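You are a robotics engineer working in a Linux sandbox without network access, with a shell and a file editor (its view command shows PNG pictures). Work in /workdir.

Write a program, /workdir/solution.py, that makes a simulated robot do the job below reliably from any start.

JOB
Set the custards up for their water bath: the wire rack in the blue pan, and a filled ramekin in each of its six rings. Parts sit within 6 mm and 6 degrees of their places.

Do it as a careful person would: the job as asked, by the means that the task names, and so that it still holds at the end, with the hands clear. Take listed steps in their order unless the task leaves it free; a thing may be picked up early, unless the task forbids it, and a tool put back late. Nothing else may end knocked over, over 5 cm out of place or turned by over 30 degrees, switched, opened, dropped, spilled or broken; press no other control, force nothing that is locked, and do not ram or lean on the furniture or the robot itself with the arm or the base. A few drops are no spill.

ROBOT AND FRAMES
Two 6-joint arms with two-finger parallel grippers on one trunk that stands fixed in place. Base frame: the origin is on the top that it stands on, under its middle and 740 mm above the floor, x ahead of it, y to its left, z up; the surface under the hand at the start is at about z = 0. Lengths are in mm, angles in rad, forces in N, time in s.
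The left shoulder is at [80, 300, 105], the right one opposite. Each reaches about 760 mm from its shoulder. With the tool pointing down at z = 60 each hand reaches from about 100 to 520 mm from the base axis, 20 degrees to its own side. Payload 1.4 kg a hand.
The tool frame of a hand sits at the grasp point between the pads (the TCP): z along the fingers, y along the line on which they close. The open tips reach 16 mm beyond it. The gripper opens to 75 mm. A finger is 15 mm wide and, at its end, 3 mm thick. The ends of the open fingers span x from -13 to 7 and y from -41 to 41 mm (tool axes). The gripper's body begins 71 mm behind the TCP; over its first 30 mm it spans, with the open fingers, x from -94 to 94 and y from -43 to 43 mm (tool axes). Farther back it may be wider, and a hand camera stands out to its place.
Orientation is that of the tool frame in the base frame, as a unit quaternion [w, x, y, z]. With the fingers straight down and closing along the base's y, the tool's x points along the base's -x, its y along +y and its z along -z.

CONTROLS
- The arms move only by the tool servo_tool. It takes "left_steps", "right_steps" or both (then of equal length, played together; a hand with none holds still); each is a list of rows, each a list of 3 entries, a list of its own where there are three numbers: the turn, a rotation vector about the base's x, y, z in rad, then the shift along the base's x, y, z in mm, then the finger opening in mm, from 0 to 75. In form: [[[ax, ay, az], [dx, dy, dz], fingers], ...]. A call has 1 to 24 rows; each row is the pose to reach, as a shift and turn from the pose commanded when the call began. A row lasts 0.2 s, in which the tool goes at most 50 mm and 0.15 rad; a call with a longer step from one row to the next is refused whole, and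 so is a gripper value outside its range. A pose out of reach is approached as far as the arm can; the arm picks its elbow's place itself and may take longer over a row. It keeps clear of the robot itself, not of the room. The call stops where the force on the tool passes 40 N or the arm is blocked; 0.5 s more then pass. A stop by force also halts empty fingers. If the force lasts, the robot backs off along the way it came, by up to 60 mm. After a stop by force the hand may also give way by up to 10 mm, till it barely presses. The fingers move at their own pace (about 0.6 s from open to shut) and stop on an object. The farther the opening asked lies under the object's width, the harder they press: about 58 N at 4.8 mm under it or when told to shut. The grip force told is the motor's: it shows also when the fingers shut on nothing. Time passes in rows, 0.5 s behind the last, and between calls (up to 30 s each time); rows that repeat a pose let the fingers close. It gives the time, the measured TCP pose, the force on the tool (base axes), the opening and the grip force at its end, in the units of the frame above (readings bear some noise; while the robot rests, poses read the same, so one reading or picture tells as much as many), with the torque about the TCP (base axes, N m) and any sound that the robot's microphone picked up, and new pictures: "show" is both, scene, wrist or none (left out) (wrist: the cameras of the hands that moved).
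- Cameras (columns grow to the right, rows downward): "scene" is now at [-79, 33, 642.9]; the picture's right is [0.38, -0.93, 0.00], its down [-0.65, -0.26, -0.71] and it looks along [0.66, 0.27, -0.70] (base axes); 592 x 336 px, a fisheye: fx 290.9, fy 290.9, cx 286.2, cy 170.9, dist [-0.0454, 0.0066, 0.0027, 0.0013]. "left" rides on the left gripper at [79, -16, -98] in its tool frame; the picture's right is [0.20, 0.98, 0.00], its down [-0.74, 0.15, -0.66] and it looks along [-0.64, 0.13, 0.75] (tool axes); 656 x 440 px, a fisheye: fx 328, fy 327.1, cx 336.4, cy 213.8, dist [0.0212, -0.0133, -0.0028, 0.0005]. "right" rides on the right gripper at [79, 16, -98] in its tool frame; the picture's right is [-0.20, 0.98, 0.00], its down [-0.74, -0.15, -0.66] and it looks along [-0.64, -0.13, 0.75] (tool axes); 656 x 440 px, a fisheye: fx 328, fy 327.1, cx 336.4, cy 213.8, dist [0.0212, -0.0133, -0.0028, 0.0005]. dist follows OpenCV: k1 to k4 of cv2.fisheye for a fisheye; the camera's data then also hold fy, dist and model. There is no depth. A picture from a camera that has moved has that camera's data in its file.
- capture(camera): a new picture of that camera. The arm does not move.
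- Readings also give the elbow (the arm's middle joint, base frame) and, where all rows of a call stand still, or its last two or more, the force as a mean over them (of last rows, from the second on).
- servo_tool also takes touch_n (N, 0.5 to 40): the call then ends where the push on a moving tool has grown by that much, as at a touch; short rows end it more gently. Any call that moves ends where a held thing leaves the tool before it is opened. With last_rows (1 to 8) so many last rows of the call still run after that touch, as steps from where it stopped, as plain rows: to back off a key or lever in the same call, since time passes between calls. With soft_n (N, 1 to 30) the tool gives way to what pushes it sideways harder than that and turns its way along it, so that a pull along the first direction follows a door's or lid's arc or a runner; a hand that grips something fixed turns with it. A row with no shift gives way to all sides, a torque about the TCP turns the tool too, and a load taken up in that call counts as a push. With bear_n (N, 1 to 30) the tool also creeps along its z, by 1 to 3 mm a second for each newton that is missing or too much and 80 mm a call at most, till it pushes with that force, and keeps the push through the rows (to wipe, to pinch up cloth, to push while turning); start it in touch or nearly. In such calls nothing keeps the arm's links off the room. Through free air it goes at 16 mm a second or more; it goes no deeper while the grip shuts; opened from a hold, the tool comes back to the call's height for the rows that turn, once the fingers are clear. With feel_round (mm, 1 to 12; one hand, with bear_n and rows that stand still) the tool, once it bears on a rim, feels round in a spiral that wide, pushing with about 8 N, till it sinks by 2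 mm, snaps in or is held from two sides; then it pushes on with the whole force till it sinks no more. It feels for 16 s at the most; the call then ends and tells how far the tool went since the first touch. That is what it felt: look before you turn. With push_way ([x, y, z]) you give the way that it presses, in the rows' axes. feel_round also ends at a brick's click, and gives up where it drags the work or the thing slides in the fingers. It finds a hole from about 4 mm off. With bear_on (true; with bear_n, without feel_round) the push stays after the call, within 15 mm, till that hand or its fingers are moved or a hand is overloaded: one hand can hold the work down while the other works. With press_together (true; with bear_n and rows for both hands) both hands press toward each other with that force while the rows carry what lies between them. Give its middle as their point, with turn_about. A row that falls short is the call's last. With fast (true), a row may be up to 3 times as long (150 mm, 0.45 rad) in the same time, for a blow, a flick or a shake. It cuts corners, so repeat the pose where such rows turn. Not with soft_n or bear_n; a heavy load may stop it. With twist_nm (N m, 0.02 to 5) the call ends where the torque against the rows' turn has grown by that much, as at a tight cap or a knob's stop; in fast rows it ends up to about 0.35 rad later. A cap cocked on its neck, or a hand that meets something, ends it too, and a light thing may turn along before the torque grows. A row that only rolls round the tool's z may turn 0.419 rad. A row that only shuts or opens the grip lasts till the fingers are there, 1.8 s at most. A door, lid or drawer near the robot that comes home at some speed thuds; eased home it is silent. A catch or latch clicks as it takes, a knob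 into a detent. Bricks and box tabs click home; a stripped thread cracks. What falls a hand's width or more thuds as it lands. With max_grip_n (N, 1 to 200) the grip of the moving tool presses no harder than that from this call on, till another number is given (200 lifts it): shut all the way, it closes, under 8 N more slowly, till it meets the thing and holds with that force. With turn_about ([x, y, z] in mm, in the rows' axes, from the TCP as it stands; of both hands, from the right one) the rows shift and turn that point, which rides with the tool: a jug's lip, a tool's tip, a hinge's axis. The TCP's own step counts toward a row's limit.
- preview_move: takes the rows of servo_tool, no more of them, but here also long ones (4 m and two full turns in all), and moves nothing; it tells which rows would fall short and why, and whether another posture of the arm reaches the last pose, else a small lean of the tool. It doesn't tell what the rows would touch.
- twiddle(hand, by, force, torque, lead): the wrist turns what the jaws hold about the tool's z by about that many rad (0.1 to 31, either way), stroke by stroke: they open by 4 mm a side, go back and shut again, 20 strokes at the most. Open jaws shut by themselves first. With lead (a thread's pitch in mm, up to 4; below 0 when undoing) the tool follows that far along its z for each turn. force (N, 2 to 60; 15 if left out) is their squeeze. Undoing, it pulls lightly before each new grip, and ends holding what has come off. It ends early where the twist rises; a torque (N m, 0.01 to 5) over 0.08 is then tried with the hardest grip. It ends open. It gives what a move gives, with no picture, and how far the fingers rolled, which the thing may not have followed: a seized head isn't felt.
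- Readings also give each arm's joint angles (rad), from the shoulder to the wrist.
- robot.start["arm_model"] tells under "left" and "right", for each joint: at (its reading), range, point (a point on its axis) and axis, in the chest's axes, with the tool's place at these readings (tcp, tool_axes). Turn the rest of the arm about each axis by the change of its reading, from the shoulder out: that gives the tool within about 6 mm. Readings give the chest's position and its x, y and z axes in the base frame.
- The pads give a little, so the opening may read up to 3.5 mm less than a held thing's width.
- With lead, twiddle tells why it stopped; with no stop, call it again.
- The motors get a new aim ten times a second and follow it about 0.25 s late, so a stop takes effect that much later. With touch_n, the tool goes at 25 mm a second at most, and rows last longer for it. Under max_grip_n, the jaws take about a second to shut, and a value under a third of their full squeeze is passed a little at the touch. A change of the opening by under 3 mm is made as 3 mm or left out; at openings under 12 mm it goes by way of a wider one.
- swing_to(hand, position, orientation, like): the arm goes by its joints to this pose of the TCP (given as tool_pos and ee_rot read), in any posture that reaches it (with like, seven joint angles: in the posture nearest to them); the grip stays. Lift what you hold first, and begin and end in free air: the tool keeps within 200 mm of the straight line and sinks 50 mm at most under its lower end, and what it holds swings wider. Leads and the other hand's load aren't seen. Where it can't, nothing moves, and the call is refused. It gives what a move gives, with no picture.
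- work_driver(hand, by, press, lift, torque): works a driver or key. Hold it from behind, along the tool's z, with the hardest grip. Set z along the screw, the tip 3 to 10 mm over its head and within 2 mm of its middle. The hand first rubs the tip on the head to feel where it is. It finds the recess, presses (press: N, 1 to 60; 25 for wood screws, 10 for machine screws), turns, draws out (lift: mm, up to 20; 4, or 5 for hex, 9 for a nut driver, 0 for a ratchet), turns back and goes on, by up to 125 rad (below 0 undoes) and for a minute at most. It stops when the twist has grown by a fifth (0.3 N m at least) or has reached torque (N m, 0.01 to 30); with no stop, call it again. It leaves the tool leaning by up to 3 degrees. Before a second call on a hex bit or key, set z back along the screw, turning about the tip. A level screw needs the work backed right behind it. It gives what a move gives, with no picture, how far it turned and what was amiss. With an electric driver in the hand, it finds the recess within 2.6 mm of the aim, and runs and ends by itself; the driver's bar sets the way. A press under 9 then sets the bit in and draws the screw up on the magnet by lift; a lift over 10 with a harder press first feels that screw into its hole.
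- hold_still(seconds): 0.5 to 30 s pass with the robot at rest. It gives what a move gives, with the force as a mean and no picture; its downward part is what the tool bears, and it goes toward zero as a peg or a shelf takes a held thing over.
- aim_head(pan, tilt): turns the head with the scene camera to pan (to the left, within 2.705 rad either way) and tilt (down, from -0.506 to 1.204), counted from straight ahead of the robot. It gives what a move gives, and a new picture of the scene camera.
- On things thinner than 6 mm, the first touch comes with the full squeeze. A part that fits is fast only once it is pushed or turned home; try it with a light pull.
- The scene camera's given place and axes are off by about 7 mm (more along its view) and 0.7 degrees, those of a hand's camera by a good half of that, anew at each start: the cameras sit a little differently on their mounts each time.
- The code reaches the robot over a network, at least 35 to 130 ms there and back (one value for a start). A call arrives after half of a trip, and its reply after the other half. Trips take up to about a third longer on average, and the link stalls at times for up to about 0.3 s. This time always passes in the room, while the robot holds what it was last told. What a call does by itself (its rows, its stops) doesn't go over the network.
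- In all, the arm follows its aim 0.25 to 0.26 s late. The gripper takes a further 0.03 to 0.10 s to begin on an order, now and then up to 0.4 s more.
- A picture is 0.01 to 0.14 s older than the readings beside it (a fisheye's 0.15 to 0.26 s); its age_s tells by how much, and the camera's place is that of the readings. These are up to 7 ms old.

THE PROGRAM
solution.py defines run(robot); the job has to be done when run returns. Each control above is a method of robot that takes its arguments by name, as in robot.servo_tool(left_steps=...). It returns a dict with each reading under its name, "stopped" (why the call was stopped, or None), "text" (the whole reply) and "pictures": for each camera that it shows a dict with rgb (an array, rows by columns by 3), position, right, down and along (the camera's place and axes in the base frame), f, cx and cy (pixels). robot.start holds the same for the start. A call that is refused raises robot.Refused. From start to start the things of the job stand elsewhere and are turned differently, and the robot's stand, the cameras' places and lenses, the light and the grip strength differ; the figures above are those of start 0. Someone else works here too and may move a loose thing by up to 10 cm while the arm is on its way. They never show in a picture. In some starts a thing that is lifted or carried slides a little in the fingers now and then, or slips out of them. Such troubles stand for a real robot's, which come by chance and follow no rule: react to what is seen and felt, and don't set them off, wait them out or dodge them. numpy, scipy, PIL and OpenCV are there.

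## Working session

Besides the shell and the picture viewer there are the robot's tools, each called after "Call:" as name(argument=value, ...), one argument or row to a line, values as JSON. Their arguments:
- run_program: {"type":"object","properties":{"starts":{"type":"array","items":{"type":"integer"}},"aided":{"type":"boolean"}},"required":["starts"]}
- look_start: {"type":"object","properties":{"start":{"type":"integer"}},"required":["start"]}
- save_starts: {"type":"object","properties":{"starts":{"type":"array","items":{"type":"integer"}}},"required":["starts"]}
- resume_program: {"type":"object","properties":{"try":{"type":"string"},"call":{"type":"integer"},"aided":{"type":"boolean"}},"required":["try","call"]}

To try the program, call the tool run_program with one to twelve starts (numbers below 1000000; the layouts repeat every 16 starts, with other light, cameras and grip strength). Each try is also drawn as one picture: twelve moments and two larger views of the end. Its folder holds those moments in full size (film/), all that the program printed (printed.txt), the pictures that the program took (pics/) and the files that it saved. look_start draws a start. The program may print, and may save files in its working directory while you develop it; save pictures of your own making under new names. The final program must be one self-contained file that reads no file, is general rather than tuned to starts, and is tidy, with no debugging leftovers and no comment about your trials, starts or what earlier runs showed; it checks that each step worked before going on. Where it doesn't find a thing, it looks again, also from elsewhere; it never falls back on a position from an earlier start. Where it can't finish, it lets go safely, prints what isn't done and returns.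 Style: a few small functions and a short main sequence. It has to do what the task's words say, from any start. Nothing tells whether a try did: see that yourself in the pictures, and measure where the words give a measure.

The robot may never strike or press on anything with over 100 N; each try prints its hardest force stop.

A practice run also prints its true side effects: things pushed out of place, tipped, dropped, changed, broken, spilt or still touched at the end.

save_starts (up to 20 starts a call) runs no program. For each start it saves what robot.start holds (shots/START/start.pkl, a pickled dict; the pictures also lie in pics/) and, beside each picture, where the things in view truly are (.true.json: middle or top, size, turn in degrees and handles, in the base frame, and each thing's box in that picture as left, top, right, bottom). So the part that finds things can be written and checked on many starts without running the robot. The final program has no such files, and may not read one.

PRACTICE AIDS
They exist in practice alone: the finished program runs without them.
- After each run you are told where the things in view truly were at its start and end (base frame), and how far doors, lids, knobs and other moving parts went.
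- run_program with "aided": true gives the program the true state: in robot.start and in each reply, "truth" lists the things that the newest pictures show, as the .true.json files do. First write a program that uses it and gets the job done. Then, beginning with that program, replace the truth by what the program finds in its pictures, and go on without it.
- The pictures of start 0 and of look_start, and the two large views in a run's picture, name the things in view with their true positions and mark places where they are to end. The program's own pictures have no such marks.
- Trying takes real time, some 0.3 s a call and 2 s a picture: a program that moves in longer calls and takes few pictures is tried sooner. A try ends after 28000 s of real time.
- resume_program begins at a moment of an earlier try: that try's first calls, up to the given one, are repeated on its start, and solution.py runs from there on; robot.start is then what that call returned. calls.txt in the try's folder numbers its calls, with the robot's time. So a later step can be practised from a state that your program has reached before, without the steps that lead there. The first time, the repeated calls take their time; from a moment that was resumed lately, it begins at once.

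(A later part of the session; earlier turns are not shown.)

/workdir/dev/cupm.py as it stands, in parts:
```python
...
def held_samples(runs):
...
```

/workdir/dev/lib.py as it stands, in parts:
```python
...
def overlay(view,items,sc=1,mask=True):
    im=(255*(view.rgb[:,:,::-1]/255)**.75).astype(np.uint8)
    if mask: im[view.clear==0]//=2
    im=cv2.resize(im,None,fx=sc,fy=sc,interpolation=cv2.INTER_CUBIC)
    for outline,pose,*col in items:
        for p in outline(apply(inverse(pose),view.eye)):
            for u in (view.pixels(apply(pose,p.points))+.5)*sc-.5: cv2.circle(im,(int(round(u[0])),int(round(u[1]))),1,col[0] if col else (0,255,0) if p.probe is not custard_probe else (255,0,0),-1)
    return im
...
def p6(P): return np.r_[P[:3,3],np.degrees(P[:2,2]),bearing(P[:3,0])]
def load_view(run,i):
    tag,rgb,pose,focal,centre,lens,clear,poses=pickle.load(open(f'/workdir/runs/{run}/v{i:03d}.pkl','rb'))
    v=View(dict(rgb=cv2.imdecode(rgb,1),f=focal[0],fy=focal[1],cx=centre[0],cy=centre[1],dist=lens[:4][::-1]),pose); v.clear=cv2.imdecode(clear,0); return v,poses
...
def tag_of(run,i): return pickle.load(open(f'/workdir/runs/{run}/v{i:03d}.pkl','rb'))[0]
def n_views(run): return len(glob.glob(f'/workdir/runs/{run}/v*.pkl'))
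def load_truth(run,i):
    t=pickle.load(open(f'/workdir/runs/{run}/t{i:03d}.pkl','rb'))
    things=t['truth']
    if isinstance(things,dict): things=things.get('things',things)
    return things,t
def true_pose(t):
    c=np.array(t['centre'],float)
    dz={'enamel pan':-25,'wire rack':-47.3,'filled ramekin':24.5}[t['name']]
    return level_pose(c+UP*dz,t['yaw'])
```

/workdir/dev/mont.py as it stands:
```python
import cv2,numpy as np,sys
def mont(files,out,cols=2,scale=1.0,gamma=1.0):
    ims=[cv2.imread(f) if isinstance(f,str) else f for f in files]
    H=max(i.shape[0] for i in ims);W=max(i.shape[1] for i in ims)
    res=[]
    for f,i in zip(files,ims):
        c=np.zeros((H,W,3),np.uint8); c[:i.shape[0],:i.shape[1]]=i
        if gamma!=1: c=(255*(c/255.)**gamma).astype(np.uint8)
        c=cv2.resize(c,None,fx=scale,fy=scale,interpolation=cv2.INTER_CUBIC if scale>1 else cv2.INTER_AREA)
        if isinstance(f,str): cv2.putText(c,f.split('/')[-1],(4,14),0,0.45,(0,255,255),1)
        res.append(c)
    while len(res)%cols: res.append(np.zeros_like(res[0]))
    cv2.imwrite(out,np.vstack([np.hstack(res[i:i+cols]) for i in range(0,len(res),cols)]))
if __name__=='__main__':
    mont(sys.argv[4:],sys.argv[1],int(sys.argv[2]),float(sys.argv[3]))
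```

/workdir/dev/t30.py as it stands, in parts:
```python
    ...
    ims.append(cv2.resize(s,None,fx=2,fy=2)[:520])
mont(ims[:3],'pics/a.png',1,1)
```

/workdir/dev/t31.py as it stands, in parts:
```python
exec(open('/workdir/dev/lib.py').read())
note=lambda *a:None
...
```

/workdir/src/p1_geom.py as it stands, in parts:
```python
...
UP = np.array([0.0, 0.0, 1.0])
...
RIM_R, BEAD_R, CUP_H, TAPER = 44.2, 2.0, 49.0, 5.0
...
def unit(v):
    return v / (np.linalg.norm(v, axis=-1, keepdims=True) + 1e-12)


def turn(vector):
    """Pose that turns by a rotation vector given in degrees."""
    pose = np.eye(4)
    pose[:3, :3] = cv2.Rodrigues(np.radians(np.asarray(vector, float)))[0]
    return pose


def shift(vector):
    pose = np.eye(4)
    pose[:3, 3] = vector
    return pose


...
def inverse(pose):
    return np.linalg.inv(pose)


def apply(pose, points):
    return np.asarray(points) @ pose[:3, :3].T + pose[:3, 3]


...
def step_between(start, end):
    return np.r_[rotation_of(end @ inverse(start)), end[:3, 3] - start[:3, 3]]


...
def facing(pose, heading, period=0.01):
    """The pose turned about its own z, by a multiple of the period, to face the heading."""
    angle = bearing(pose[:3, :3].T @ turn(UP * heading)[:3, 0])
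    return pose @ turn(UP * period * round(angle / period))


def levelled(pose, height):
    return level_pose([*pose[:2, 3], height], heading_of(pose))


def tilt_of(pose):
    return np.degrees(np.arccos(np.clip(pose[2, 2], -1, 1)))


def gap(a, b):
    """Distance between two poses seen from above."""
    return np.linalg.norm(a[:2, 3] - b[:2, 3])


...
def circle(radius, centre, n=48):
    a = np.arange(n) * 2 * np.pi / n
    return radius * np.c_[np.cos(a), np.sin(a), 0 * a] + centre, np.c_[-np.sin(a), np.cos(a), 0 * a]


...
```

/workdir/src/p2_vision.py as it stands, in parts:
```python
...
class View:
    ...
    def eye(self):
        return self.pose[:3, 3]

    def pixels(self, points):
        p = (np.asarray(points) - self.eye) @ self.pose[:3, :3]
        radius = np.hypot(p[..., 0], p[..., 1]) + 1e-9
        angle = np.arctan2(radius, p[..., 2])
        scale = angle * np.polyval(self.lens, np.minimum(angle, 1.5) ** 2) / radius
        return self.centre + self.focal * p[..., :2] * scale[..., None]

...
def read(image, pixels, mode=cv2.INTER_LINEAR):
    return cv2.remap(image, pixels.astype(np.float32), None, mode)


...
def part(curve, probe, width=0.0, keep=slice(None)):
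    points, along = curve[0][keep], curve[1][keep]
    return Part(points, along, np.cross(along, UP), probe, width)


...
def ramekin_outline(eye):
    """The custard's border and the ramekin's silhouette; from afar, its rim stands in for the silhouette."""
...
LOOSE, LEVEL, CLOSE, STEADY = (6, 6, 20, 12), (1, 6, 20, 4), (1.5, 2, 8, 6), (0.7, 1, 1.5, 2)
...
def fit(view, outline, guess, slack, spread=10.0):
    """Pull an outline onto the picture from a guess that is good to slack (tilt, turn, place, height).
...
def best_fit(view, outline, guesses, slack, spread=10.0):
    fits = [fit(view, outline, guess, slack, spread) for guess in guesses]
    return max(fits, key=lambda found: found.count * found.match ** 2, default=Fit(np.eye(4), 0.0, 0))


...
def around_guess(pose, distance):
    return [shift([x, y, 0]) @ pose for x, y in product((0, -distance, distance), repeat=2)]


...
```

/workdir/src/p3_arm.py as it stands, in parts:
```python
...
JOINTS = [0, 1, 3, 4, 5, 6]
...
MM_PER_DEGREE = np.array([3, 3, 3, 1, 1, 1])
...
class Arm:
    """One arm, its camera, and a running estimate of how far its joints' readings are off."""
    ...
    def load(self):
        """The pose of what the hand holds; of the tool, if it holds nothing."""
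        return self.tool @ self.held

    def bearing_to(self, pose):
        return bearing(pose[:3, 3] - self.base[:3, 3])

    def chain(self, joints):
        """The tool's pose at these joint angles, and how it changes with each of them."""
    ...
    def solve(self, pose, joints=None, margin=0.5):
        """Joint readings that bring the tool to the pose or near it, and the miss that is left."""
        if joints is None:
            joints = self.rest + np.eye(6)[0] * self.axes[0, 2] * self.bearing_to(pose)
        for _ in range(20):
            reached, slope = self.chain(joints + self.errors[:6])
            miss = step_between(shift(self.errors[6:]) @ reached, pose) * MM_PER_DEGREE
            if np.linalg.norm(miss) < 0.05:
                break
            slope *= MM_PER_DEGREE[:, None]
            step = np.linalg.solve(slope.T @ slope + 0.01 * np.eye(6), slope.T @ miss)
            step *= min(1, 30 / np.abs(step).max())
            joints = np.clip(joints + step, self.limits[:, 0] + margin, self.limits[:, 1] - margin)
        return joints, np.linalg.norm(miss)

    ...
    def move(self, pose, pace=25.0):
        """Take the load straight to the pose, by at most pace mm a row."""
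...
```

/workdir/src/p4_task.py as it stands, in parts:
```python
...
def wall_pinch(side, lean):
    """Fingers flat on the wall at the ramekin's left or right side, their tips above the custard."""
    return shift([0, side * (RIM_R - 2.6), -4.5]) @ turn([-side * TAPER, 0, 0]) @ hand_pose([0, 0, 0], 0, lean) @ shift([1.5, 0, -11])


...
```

```bash
cd /workdir && export OMP_NUM_THREADS=1 && cat >> dev/lib.py <<'E'
class FakeRobot:
    def __init__(self,s): self.start=pickle.load(open(f'/workdir/shots/{s%16}/start.pkl','rb'))
def arm_at(run,i,side):
    s=int(run.split('start')[1]); arm=Arm(FakeRobot(s),side); th,t=load_truth(run,i)
    tool,held,mount,width,joints,errors=t['arms'][side]
    arm.held,arm.mount,arm.errors=held,mount,errors; arm.reading=dict(arm.reading)
    j=np.zeros(7); j[JOINTS]=np.radians(joints); arm.reading[side+'_joint angles']=j; arm.reading[side+'_grip_width']=width
    return arm
E
cat > dev/t32.py <<'E'
exec(open('/workdir/dev/lib.py').read())
np.set_printoptions(precision=1)
arm=arm_at('017_start4',158,'right'); print(arm.limits.T, arm.joints)
cup=load_view('017_start4',158)[1][0]
pose=facing(cup,arm.bearing_to(cup)-30)@shift(UP*40)@wall_pinch(-1,17)
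def play(path):
    for j in path: print(j,arm.chain(j)[0][:3,3])
arm.play=play; arm.move(pose,25); print(arm.solve(pose), p6(pose))
ims=[]
for i in (64,66,81,83,100,115):
    v,p=load_view('017_start6',i)
    c=min(p,key=lambda c:gap(c,shift([443,214,0]))); u=v.pixels(c[:3,3]).astype(int)
    im=overlay(v,[(ramekin_outline,c) for c in p],3,False); x0=max(0,u[0]*3-270); y0=max(0,u[1]*3-290)
    ims.append(im[y0:y0+520,x0:x0+520])
mont(ims,'pics/a.png',3,1)
for run in ('017_start4','017_start6','017_start1'):
    for i in range(20):
        if tag_of(run,i)=='pan' and np.allclose(load_view(run,i)[0].pose,load_view(run,i-1)[0].pose) and tag_of(run,i-1)=='rack':
            pan=load_view(run,i)[1][0]; rack=load_view(run,i-1)[1][0]; th,t=load_truth(run,i)
            tp=[x for x in th if x['name']=='enamel pan'][0]; tr=[x for x in th if x['name']=='wire rack'][0]
            print(run,i,turn(UP*-90)[:3,:3]@apply(inverse(pan)@rack,[0,0,47.3]),np.subtract(tr['centre'],tp['centre'])+[0,0,25],tr['tilt'],p6(inverse(pan)@rack)[3:])
E
python3 dev/t32.py
```

```text
[[-148.  -88.    2.  -88.    2. -118.]
 [ 173.  118.  175.   88.  178.  118.]] [13.2 33.6 54.  75.6 88.2  1. ]
[12.9 34.4 53.  76.1 88.4  1.9] [ 484.8 -196.2  150.7]
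[12.5 36.2 50.9 77.2 88.7  3.7] [ 488.6 -198.6  146.9]
[11.8 39.1 47.4 79.  89.2  6.5] [ 494.3 -202.3  141. ]
[11.  42.3 43.3 81.2 89.6  9.3] [ 500.  -205.9  135.2]
[10.3 45.8 38.4 83.9 90.  12.1] [ 505.7 -209.6  129.3]
[ 9.6 50.2 31.8 87.4 90.4 14.9] [ 511.5 -213.3  123.5]
[ 8.9 57.6 18.5 87.5 90.7 17.7] [ 546.3 -212.4  121. ]
[ 8.2 54.8 25.2 87.5 90.9 20.5] [ 531.8 -219.4  115. ]
[ 7.5 68.4  2.5 87.5 91.1 23.3] [ 582.  -217.3  100.8]
[ 7.  68.8  2.5 87.5 91.2 25.2] [ 583.1 -220.6   97.1]
[ 6.8 68.8  2.5 87.5 91.3 26.1] [ 583.6 -222.2   97.1]
[ 6.8 68.8  2.5 87.5 91.3 26.1] [ 583.6 -222.2   97.1]
(array([ 6.8, 50.5, 39.2, 79.3, 91.2, 26.1]), np.float64(52.708359613684294)) [ 533.8 -227.    98.3    8.4   -1.7  162.1]
017_start4 14 [ -5.    0.6 109. ] [ -4.  -2. 110.] 0 [-0.3 -0.3 -0.1]
017_start6 14 [ -7.1  -2.3 112.2] [ -7.  -4. 113.] 2 [ 1.  -1.  -1.2]
017_start1 14 [ -1.3  -2.1 110.7] [ -3.  -1. 111.] 1 [ 0.7 -0.6 -0. ]
```

View /workdir/pics/a.png

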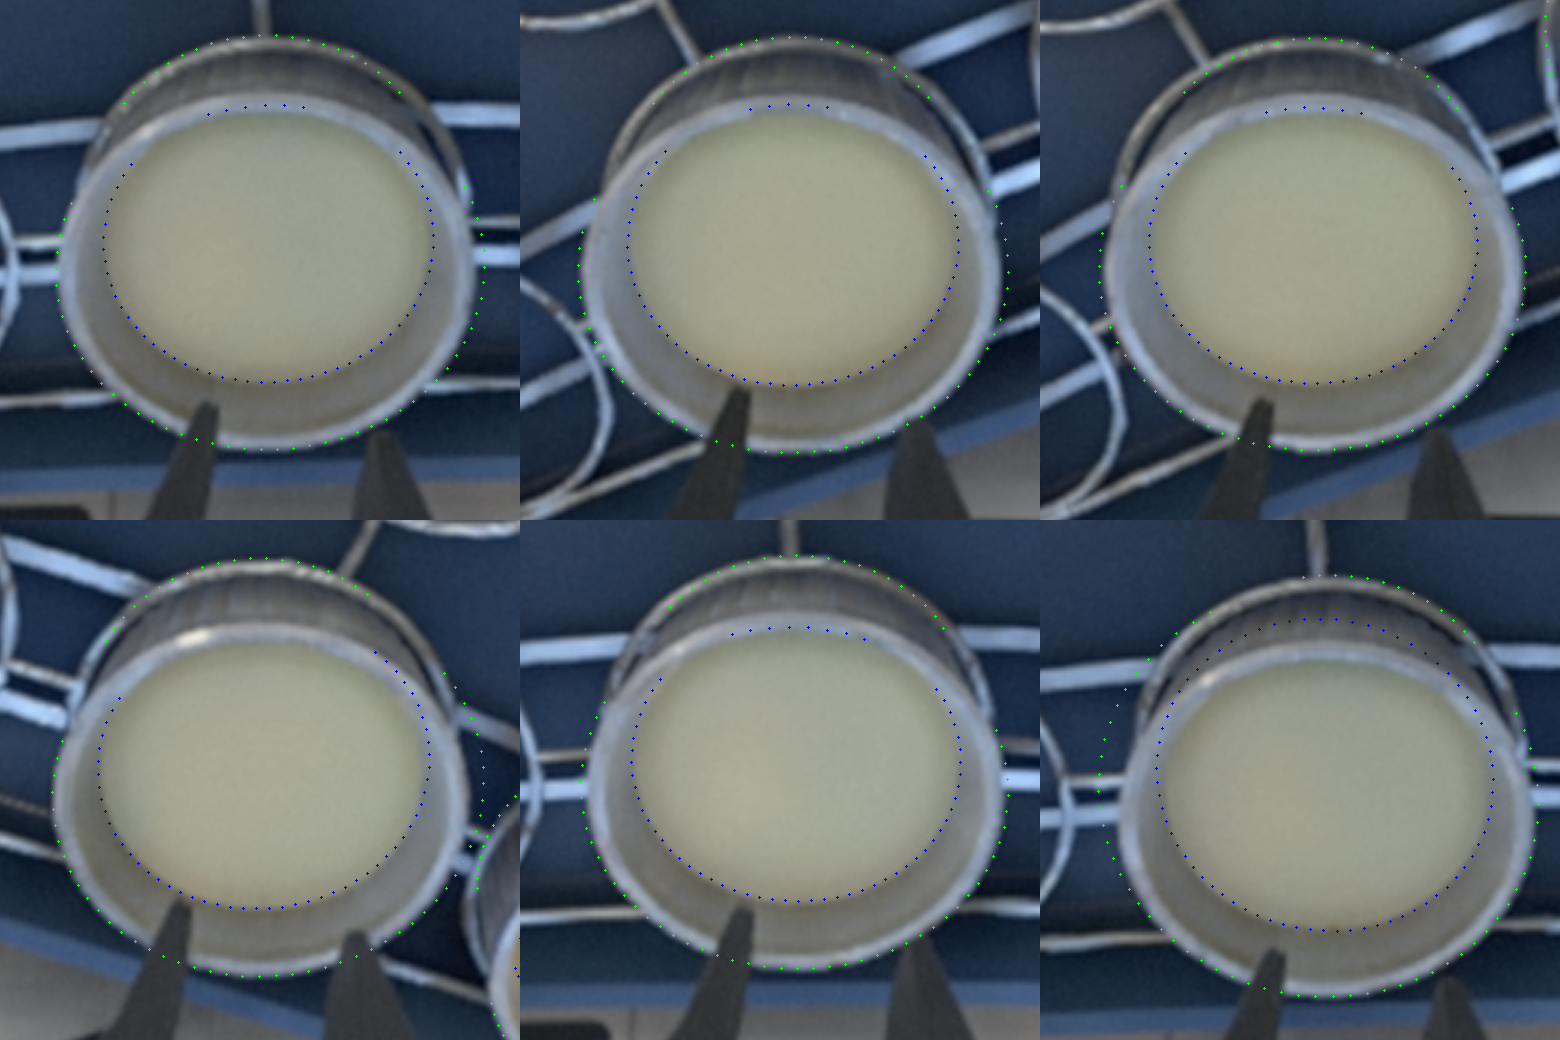

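```bash
cd /workdir && export OMP_NUM_THREADS=1 && python3 - <<'E'
f='src/p3_arm.py'; s=open(f).read()
a=s.index('        for _ in range(20):\n            reached'); b=s.index('        return joints, np.linalg.norm(miss)')
s=s[:a]+'''        low, high = self.limits[:, 0] + margin, self.limits[:, 1] - margin
        for _ in range(25):
            reached, slope = self.chain(joints + self.errors[:6])
            miss = step_between(shift(self.errors[6:]) @ reached, pose) * MM_PER_DEGREE
            if np.linalg.norm(miss) < 0.05:
                break
            slope, damping = slope * MM_PER_DEGREE[:, None], 0.01 + 0.02 * np.linalg.norm(miss)
            for _ in range(2):
                step = np.linalg.solve(slope.T @ slope + damping * np.eye(6), slope.T @ miss)
                slope[:, np.where(step < 0, joints <= low, joints >= high)] = 0
            joints = np.clip(joints + step * min(1, 30 / (np.abs(step).max() + 1e-9)), low, high)
'''+s[b:]
open(f,'w').write(s)
E
cat > dev/t33.py <<'E'
exec(open('/workdir/dev/lib.py').read())
note=lambda *a:None
np.set_printoptions(precision=1)
arm=arm_at('017_start4',158,'right')
cup=load_view('017_start4',158)[1][0]
pose=facing(cup,arm.bearing_to(cup)-30)@shift(UP*40)@wall_pinch(-1,17)
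def play(path):
    for j in path[5:]: print(j,arm.chain(j)[0][:3,3])
arm.play=play; arm.move(pose,25); print(arm.solve(pose))
def variant(kind):
  def outline(eye):
    parts=ramekin_outline(eye)
    if np.linalg.norm(eye)>330: return parts
    bead, along = circle(RIM_R - BEAD_R, -UP * BEAD_R, 72)
    across = BEAD_R * unit(np.cross(along, eye - bead))
    front = ((eye - bead) * (np.cross(along, UP) - UP * np.radians(TAPER))).sum(axis=1)
    near=part((bead + across, along), china_probe, keep=front >= 0)
    return {'old':parts,'both':parts+[near],'nofoot':parts[:3]+[near],'bare':parts[:3]}[kind]
  return outline
res={}
for run in ('017_start4','017_start6','017_start1'):
    for i in range(n_views(run)-1):
        if tag_of(run,i)=='cups' and tag_of(run,i+1)=='rack':
            v,cups=load_view(run,i); v2,p=load_view(run,i+1)
            if v.eye[2]>400 or not np.allclose(v.pose,v2.pose): continue
            rack=p[0]; th,t=load_truth(run,i); tr=true_pose([x for x in th if x['name']=='wire rack'][0])
            for x in th:
                if x['name']=='filled ramekin' and x['centre'][2]==37:
                    true=rack@inverse(facing(tr,-90,180))@true_pose(x)
                    px=v.pixels(true[:3,3])
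                    if not(200<px[0]<470 and 60<px[1]<160): continue
                    for k in ('old','both','nofoot','bare'):
                        g=levelled(true,54); f=best_fit(v,variant(k),around_guess(shift([3,2,0])@g,9)[:5],LOOSE)
                        res.setdefault(k,[]).append(np.r_[(inverse(true)@f.pose)[:3,3]@turn(UP*-x['yaw'])[:3,:3],tilt_of(inverse(true)@f.pose),f.match])
for k,r in res.items():
    r=np.array(r); print(k,len(r),r.mean(0),r.std(0),np.abs(r).max(0),r[:,4].min().round(2))
E
python3 dev/t33.py; cat dev/t22.py
```

```text
[ 9.6 50.2 31.8 87.4 90.4 14.9] [ 511.5 -213.3  123.5]
[ 8.9 51.7 30.6 87.5 90.7 17.7] [ 515.9 -217.2  116.5]
[ 8.2 53.2 29.6 87.5 90.9 20.5] [ 520.2 -221.1  109.5]
[ 7.5 54.6 28.7 87.5 91.1 23.3] [ 524.3 -225.   102.5]
[ 7.  55.5 28.  87.5 91.1 25.2] [ 527.1 -227.5   97.9]
[ 6.7 56.  27.7 87.5 91.2 26.1] [ 528.4 -228.8   95.6]
[ 6.7 56.  27.7 87.5 91.2 26.1] [ 528.4 -228.8   95.6]
(array([ 6.7, 56. , 27.7, 87.5, 91.2, 26.1]), np.float64(12.718604612336799))
old 31 [-4.8  1.1  4.3  3.3  0.9] [1.7 1.6 1.7 1.4 0.1] [7.7 3.5 8.4 6.2 1. ] 0.78
both 31 [-3.   0.8  3.7  3.2  0.9] [3.2 0.9 1.4 3.  0.1] [10.6  2.4  7.3 10.1  1. ] 0.73
nofoot 31 [-2.9  0.7  2.8  2.9  0.9] [3.9 1.  1.6 3.9 0.1] [11.   2.6  6.9 10.6  1. ] 0.73
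bare 31 [-4.   0.9  3.   3.4  0.9] [1.8 1.4 1.2 1.7 0.1] [6.6 3.2 6.1 5.2 1. ] 0.78
exec(open('/workdir/dev/lib.py').read()); exec(open('/workdir/dev/cupm.py').read())
np.set_printoptions(precision=1)
S=held_samples(('016_start4','016_start1'))
for sl in (CLOSE,LOOSE):
    E=[]
    for run,i,v,C,ct,tt,R,tool in S:
        f=fit(v,ramekin_outline,C,sl); H=inverse(tool)@f.pose
        E.append(np.r_[tool[:3,:3].T@(apply(f.pose,-UP*24.5)-ct),tilt_of(inverse(R)@f.pose)-tt,f.match*10,H[:3,3],np.degrees(H[:2,2])])
    E=np.array(E); print('mean',E.mean(0),'sd',E.std(0))
print(E[::3])
```

```bash
cd /workdir && export OMP_NUM_THREADS=1 && cat > dev/t34.py <<'E'
exec(open('/workdir/dev/lib.py').read())
note=lambda *a:None
np.set_printoptions(precision=1)
def variant(kind):
  def outline(eye):
    cust,inner,sil,foot=ramekin_outline(eye)
    bead, along = circle(RIM_R - BEAD_R, -UP * BEAD_R, 72)
    across = BEAD_R * unit(np.cross(along, eye - bead))
    front = ((eye - bead) * (np.cross(along, UP) - UP * np.radians(TAPER))).sum(axis=1)
    near=part((bead + across, along), china_probe, keep=front >= 0)
    rim=part((bead + across / 4, along), rim_probe, 3.4)
    nrim=part((bead + across / 4, along), rim_probe, 3.4, keep=front>=0)
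    d=dict(c=cust,i=inner,s=sil,f=foot,n=near,r=rim,R=nrim)
    return [d[k] for k in kind]
  return outline
def seated_samples(runs):
  for run in runs:
    for i in range(n_views(run)-1):
        if tag_of(run,i)=='cups' and tag_of(run,i+1)=='rack':
            v,cups=load_view(run,i); v2,p=load_view(run,i+1)
            if v.eye[2]>400 or not np.allclose(v.pose,v2.pose): continue
            rack=p[0]; th,t=load_truth(run,i); tr=true_pose([x for x in th if x['name']=='wire rack'][0])
            for x in th:
                if x['name']=='filled ramekin' and x['centre'][2]==37:
                    true=rack@facing(inverse(facing(tr,-90,180))@true_pose(x),90)
                    px=v.pixels(true[:3,3])
                    if 200<px[0]<470 and 60<px[1]<160: yield run,i,v,true
if __name__=='__main__':
  S=list(seated_samples(('017_start4','017_start6','017_start1')))
  for k in ('cisf','cir','cisr','cisR','csR','sr','sR','csn','sn'):
    for name,sl,sp in (('loose',LOOSE,10),('close',CLOSE,4)):
        r=[]
        for run,i,v,true in S:
            f=best_fit(v,variant(k),around_guess(shift([3,2,-7])@true,9)[:3],sl) if name=='loose' else fit(v,variant(k),shift([1,-1,0])@true,sl,sp)
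            r.append(np.r_[(inverse(true)@f.pose)[:3,3],tilt_of(inverse(true)@f.pose),10*f.match])
        r=np.array(r); print(k,name,r.mean(0),r.std(0),np.abs(r).max(0)[:4],r[:,4].min().round(2))
E
python3 dev/t34.py
```

```text
cisf loose [-4.6  1.   4.2  3.1  8.6] [2.  1.6 1.7 1.4 0.5] [8.9 3.8 8.2 5.4] 7.83
cisf close [-2.1  0.8  3.1  0.6  8.9] [1.1 1.  1.1 0.4 0.4] [6.  2.8 5.6 1.6] 7.87
cir loose [-5.7  1.5  2.1  7.   8.3] [5.9 2.3 3.3 5.5 1. ] [13.7  6.9  6.6 13.5] 7.12
cir close [ 1.5  0.3 -1.9  0.3  9.4] [0.7 0.7 0.7 0.2 0.3] [2.8 1.9 3.3 0.7] 8.6
cisr loose [-3.6  0.7  1.6  5.2  8.8] [5.1 1.8 2.2 5.5 0.9] [13.5  5.   6.4 14.5] 7.35
cisr close [ 0.7  0.4 -0.1  0.7  9.5] [0.7 0.6 0.6 0.2 0.3] [1.8 1.4 1.3 0.9] 8.77
cisR loose [-4.3  1.   3.4  4.8  8.7] [5.1 2.  2.5 4.3 1. ] [14.3  7.1  9.5 11.3] 7.29
cisR close [0.1 0.6 1.3 1.  9.4] [0.6 0.6 0.6 0.2 0.4] [1.4 1.6 2.3 1.4] 8.42
csR loose [-1.8  0.7  2.4  3.   9.2] [3.9 1.4 2.  3.3 0.8] [11.3  5.7  7.4 11.3] 7.29
csR close [0.1 0.5 1.3 1.1 9.5] [0.6 0.6 0.6 0.2 0.3] [1.3 1.5 2.3 1.5] 8.75
sr loose [ 0.2  0.4 -0.3  1.7  9.7] [2.7 0.8 1.3 3.3 0.6] [10.   3.1  3.9 15.1] 7.58
sr close [ 1.1  0.3 -0.8  0.5  9.8] [0.6 0.6 0.6 0.2 0.2] [2.2 1.4 1.9 0.7] 9.31
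sR loose [-0.6  0.6  1.8  2.2  9.7] [2.6 0.7 1.4 2.6 0.6] [10.5  2.7  6.5 12. ] 7.54
sR close [0.3 0.5 1.  0.8 9.8] [0.6 0.6 0.7 0.2 0.2] [1.3 1.4 2.1 1.4] 8.94
csn loose [-2.6  0.8  2.6  2.5  9.1] [3.7 0.9 1.5 3.6 0.9] [10.9  2.6  6.9 10.3] 7.42
csn close [-0.7  0.7  1.7  0.5  9.5] [0.6 0.6 0.6 0.2 0.3] [2.2 1.9 2.9 1.2] 8.77
sn loose [-1.8  0.7  2.3  1.8  9.6] [2.6 0.9 1.1 3.  0.6] [10.3  2.6  6.1 11.5] 7.69
sn close [-0.6  0.8  1.7  0.4  9.7] [0.6 0.6 0.6 0.2 0.2] [2.2 1.9 2.9 1.1] 9.21
```

```bash
cd /workdir && export OMP_NUM_THREADS=1 && cat dev/cupm.py | head -24; cat > dev/t35.py <<'E'
__name__='x'
exec(open('/workdir/dev/t34.py').read()); exec(open('/workdir/dev/cupm.py').read())
S=held_samples(('016_start4','016_start1','017_start6','017_start4'))
print(len(S))
for k in ('cisf','cisr','cisrf','cisR'):
  for sl in (CLOSE,LOOSE):
    E=[]
    for run,i,v,C,ct,tt,R,tool in S:
        f=fit(v,variant(k),C,sl); H=inverse(tool)@f.pose
        E.append(np.r_[tool[:3,:3].T@(apply(f.pose,-UP*24.5)-ct),tilt_of(inverse(R)@f.pose)-tt,f.match*10])
    E=np.array(E); print(k,'mean',E.mean(0),'sd',E.std(0),'max',np.abs(E).max(0)[:4],E[:,4].min().round(1))
E
python3 dev/t35.py
```

```text
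def edge_probe(view, at, width):
    change = fall(at, view.tone)
    return np.linalg.norm(change, axis=2) * np.where(change.sum(axis=2) > 0, 1, 0.6) / 0.6
def make_outline(R=42.0,r=2.0,cr=35.3,cd=13.4,fr=38.0,fz=49.0,top=43.0,rim=False,sides=True):
    def outline(eye):
        def radius_at(points, z):
            return np.linalg.norm(sight_line(points, eye, z)[:, :2], axis=1)
        bead, along = circle(R, -UP * r, 72)
        across = unit(np.cross(along, eye - bead))
        radial = np.cross(along, UP)
        facing_eye = ((eye - bead) * (radial - UP * np.tan(np.radians(TAPER)))).sum(axis=1) > 0
        custard = circle(cr, -UP * cd, 60)
        lip = bead - r * across
        foot = circle(fr, -UP * fz, 72)
        parts = [part(custard, custard_probe, keep=radius_at(custard[0], -r) < R - r - 1.5),
                 part((lip, along), custard_probe, keep=radius_at(lip, -cd) < cr - 1),
                 part((bead + r * across, along), edge_probe, keep=~facing_eye),
                 part(foot, edge_probe, keep=facing_eye)]
        if sides:
          for k in np.flatnonzero(facing_eye != np.roll(facing_eye, 1)):
            n = unit(radial[k] + radial[k - 1])
            pts, al = polyline([n * fr - UP * fz, n * top - UP * 10], 4)
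            parts.append(Part(pts, al, np.tile(n, (len(pts), 1)), edge_probe, 0.0))
        if rim: parts.append(part((bead, along), rim_probe, 3.4, keep=~facing_eye))
72
cisf mean [ 0.5 -0.2 -1.  -0.   9.6] sd [1.2 1.3 1.7 0.7 0.6] max [ 7.9  9.  12.1  3. ] 6.4
cisf mean [ 0.5 -0.1 -0.9  0.3  9.6] sd [1.3 1.6 2.5 0.9 0.6] max [ 8.2  9.8 14.5  5.2] 6.2
cisr mean [-0.9  0.5 -0.5 -0.   8.6] sd [0.9 1.1 1.  1.1 0.5] max [2.5 2.8 3.5 2. ] 7.6
cisr mean [-0.9  0.6 -0.4  0.3  8.6] sd [0.9 0.7 1.  1.1 0.4] max [2.7 2.1 2.9 2.2] 7.7
cisrf mean [ 0.2 -0.7 -2.1  0.3  8.7] sd [0.7 0.7 1.5 1.4 0.4] max [2.8 3.2 5.1 2.8] 7.5
cisrf mean [ 0.3 -0.7 -2.1  0.5  8.7] sd [0.9 0.9 1.8 1.4 0.4] max [4.1 5.3 6.6 3. ] 7.7
cisR mean [-0.7  0.7 -0.4 -0.   8.2] sd [0.9 1.  0.9 1.1 0.5] max [2.5 2.9 2.6 2. ] 7.1
cisR mean [-0.7  0.7 -0.4  0.3  8.3] sd [1.  0.6 1.1 1.1 0.5] max [2.6 1.9 3.5 2.5] 7.2
```

```bash
cd /workdir && export OMP_NUM_THREADS=1 && sed -n 24,40p dev/cupm.py; cat > dev/t35.py <<'E'
__name__='x'
exec(open('/workdir/dev/t34.py').read()); exec(open('/workdir/dev/cupm.py').read())
S=held_samples(('016_start4','016_start1','017_start6','017_start4','017_start1'))
for k in ('cisf','cisr'):
    E=[]
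    for run,i,v,C,ct,tt,R,tool in S:
        f=fit(v,variant(k),C,CLOSE); H=inverse(tool)@f.pose
        E.append(np.r_[tool[:3,:3].T@(apply(f.pose,-UP*24.5)-ct),tilt_of(inverse(R)@f.pose)-tt,f.match*10])
        if k=='cisf' and np.abs(E[-1][:3]).max()>2.5: print(run,i,E[-1],C[:3,3])
    E=np.array(E); print(k,len(E),'median',np.median(E,0),'p90',np.percentile(np.abs(E),90,axis=0))
E
python3 dev/t35.py
```

```text
        if rim: parts.append(part((bead, along), rim_probe, 3.4, keep=~facing_eye))
        return parts
    return outline
def held_samples(runs):
  S=[]
  for run in runs:
    for i in range(n_views(run)-1):
      if tag_of(run,i)=='ramekin' and tag_of(run,i+1)=='rack':
        v,(C,)=load_view(run,i); _,(R,)=load_view(run,i+1); th,t=load_truth(run,i)
        Rt=facing([true_pose(x) for x in th if x['name']=='wire rack'][0],heading_of(R),180)
        ct=min([x for x in th if x['name']=='filled ramekin'],key=lambda x:np.linalg.norm(true_pose(x)[:3,3]-C[:3,3]))
        S.append((run,i,v,C,apply(R@inverse(Rt),np.array(ct['centre'],float)),ct['tilt'],R,t['arms']['left'][0]))
  return S
016_start4 80 [-4.2  4.5  4.5 -3.   7.2] [448.6 334.3 105.9]
017_start6 60 [ 0.6  1.1 -2.8  0.   9.4] [444.1 215.7 102.8]
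017_start6 77 [ 0.2  0.7 -2.6 -0.3  9.7] [444.8 214.8 103.2]
017_start6 79 [ 0.7  0.1 -2.7  0.4  9.4] [444.  215.3  85.8]
017_start6 94 [ 0.   1.1 -2.6 -0.3  9.6] [444.2 215.9 102.7]
017_start6 96 [ 0.7  0.5 -2.6 -0.6  9. ] [443.1 215.3  84.8]
017_start4 151 [  7.9  -9.  -12.1  -0.4   6.4] [336.6 225.   86.1]
017_start1 83 [ 2.7 -1.1 -0.5  0.5  9.9] [430.4 112.3 158.6]
017_start1 137 [ 5.9 -6.1 -9.4  2.2  7.1] [319.3 221.4  86.5]
017_start1 162 [ 2.7 -0.3 -1.1 -0.2  9.9] [322.8 113.3 156.5]
017_start1 183 [-0.4  3.5 -4.2  0.6  8.9] [430.3 111.  157.8]
017_start1 185 [-0.5  1.5 -3.7 -0.3  9.5] [430.1 112.3 103.2]
017_start1 187 [-0.2  1.3 -2.9 -0.9  8.5] [430.  111.7  84.3]
cisf 100 median [ 0.5 -0.1 -0.7  0.   9.7] p90 [ 1.6  1.2  2.6  0.8 10. ]
cisr 100 median [-1.   0.4 -0.5  0.2  8.6] p90 [2.1 2.3 1.5 1.6 9.3]
```

```bash
cd /workdir && grep -A14 "snap 149 " runs/017_start4/log.txt | cut -c1-130; python3 - <<'E'
import sys; sys.path.insert(0,'/workdir/dev')
from mont import *
mont([cv2.imread(f'/workdir/runs/{r}/v{i:03d}.jpg') for r,i in (('017_start4',151),('017_start4',152),('017_start1',137),('017_start1',138))],'/workdir/pics/a.png',2,1.0)
E
```

```text
  snap 149 ramekin
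ramekin 0.96 86 [337.2 225.9 104.7   0.1   0.8 -15. ] d [-0.1 -0.1  0.   0.   0.  -0.1]
  snap 150 rack
rack 0.87 395 [390.8 223.7   2.   -0.    0.5 -90.5] d [-0.  -0.1 -0.   0.4 -0.8  0. ]
    . l t 607.6 n 5 at [336.8 225.1  86.1] miss [ 0.2  0.1  0.   0.   0.4 -0.8] F [0.7, -0.6, -1.0] w 4.2  
  snap 151 ramekin
ramekin 0.94 85 [336.6 225.   86.1   0.2   0.4 -15. ] d [-0.1  0.1 -0.  -0.1 -0.1  0.1]
  snap 152 rack
rack 0.84 389 [390.1 222.7   1.9   0.    0.5 -90.5] d [ 0.   0.1 -0.1 -0.6 -1.  -0.2]
    . l t 609.2 n 4 at [336.3 224.5  84.3] miss [ 0.1  0.1 -0.   0.1  0.9  0.7] F [0.7, 0.5, -1.4] w 4.2  
    . l t 610.6 n 4 at [336.5 221.9  74.2] miss [-0.1  0.  -0.1  0.2 -1.8 -0.1] F [3.7, 0.2, 0.1] w 4.2  
    . l t 612.0 n 4 at [335.8 223.3  65.8] miss [-0.   0.1 -0.  -0.4 -0.3 -0.1] F [-0.3, -0.7, -1.9] w 4.2  
    . l t 613.3 n 4 at [335.7 224.   61.8] miss [-0.   0.1  0.1 -0.4  0.3  1.1] F [0.2, -0.2, -0.7] w 4.2  
    . l t 614.7 n 4 at [336.3 223.   60.3] miss [-0.3 -0.3 -0.   0.1 -0.6  3.7] F [0.8, -2.8, 3.0] w 4.2  
    . l t 616.1 n 4 at [336.4 223.4  59.9] miss [-0.2 -0.4 -0.   0.2 -0.3  4.7] F [0.8, -2.2, 5.8] w 4.2  
```

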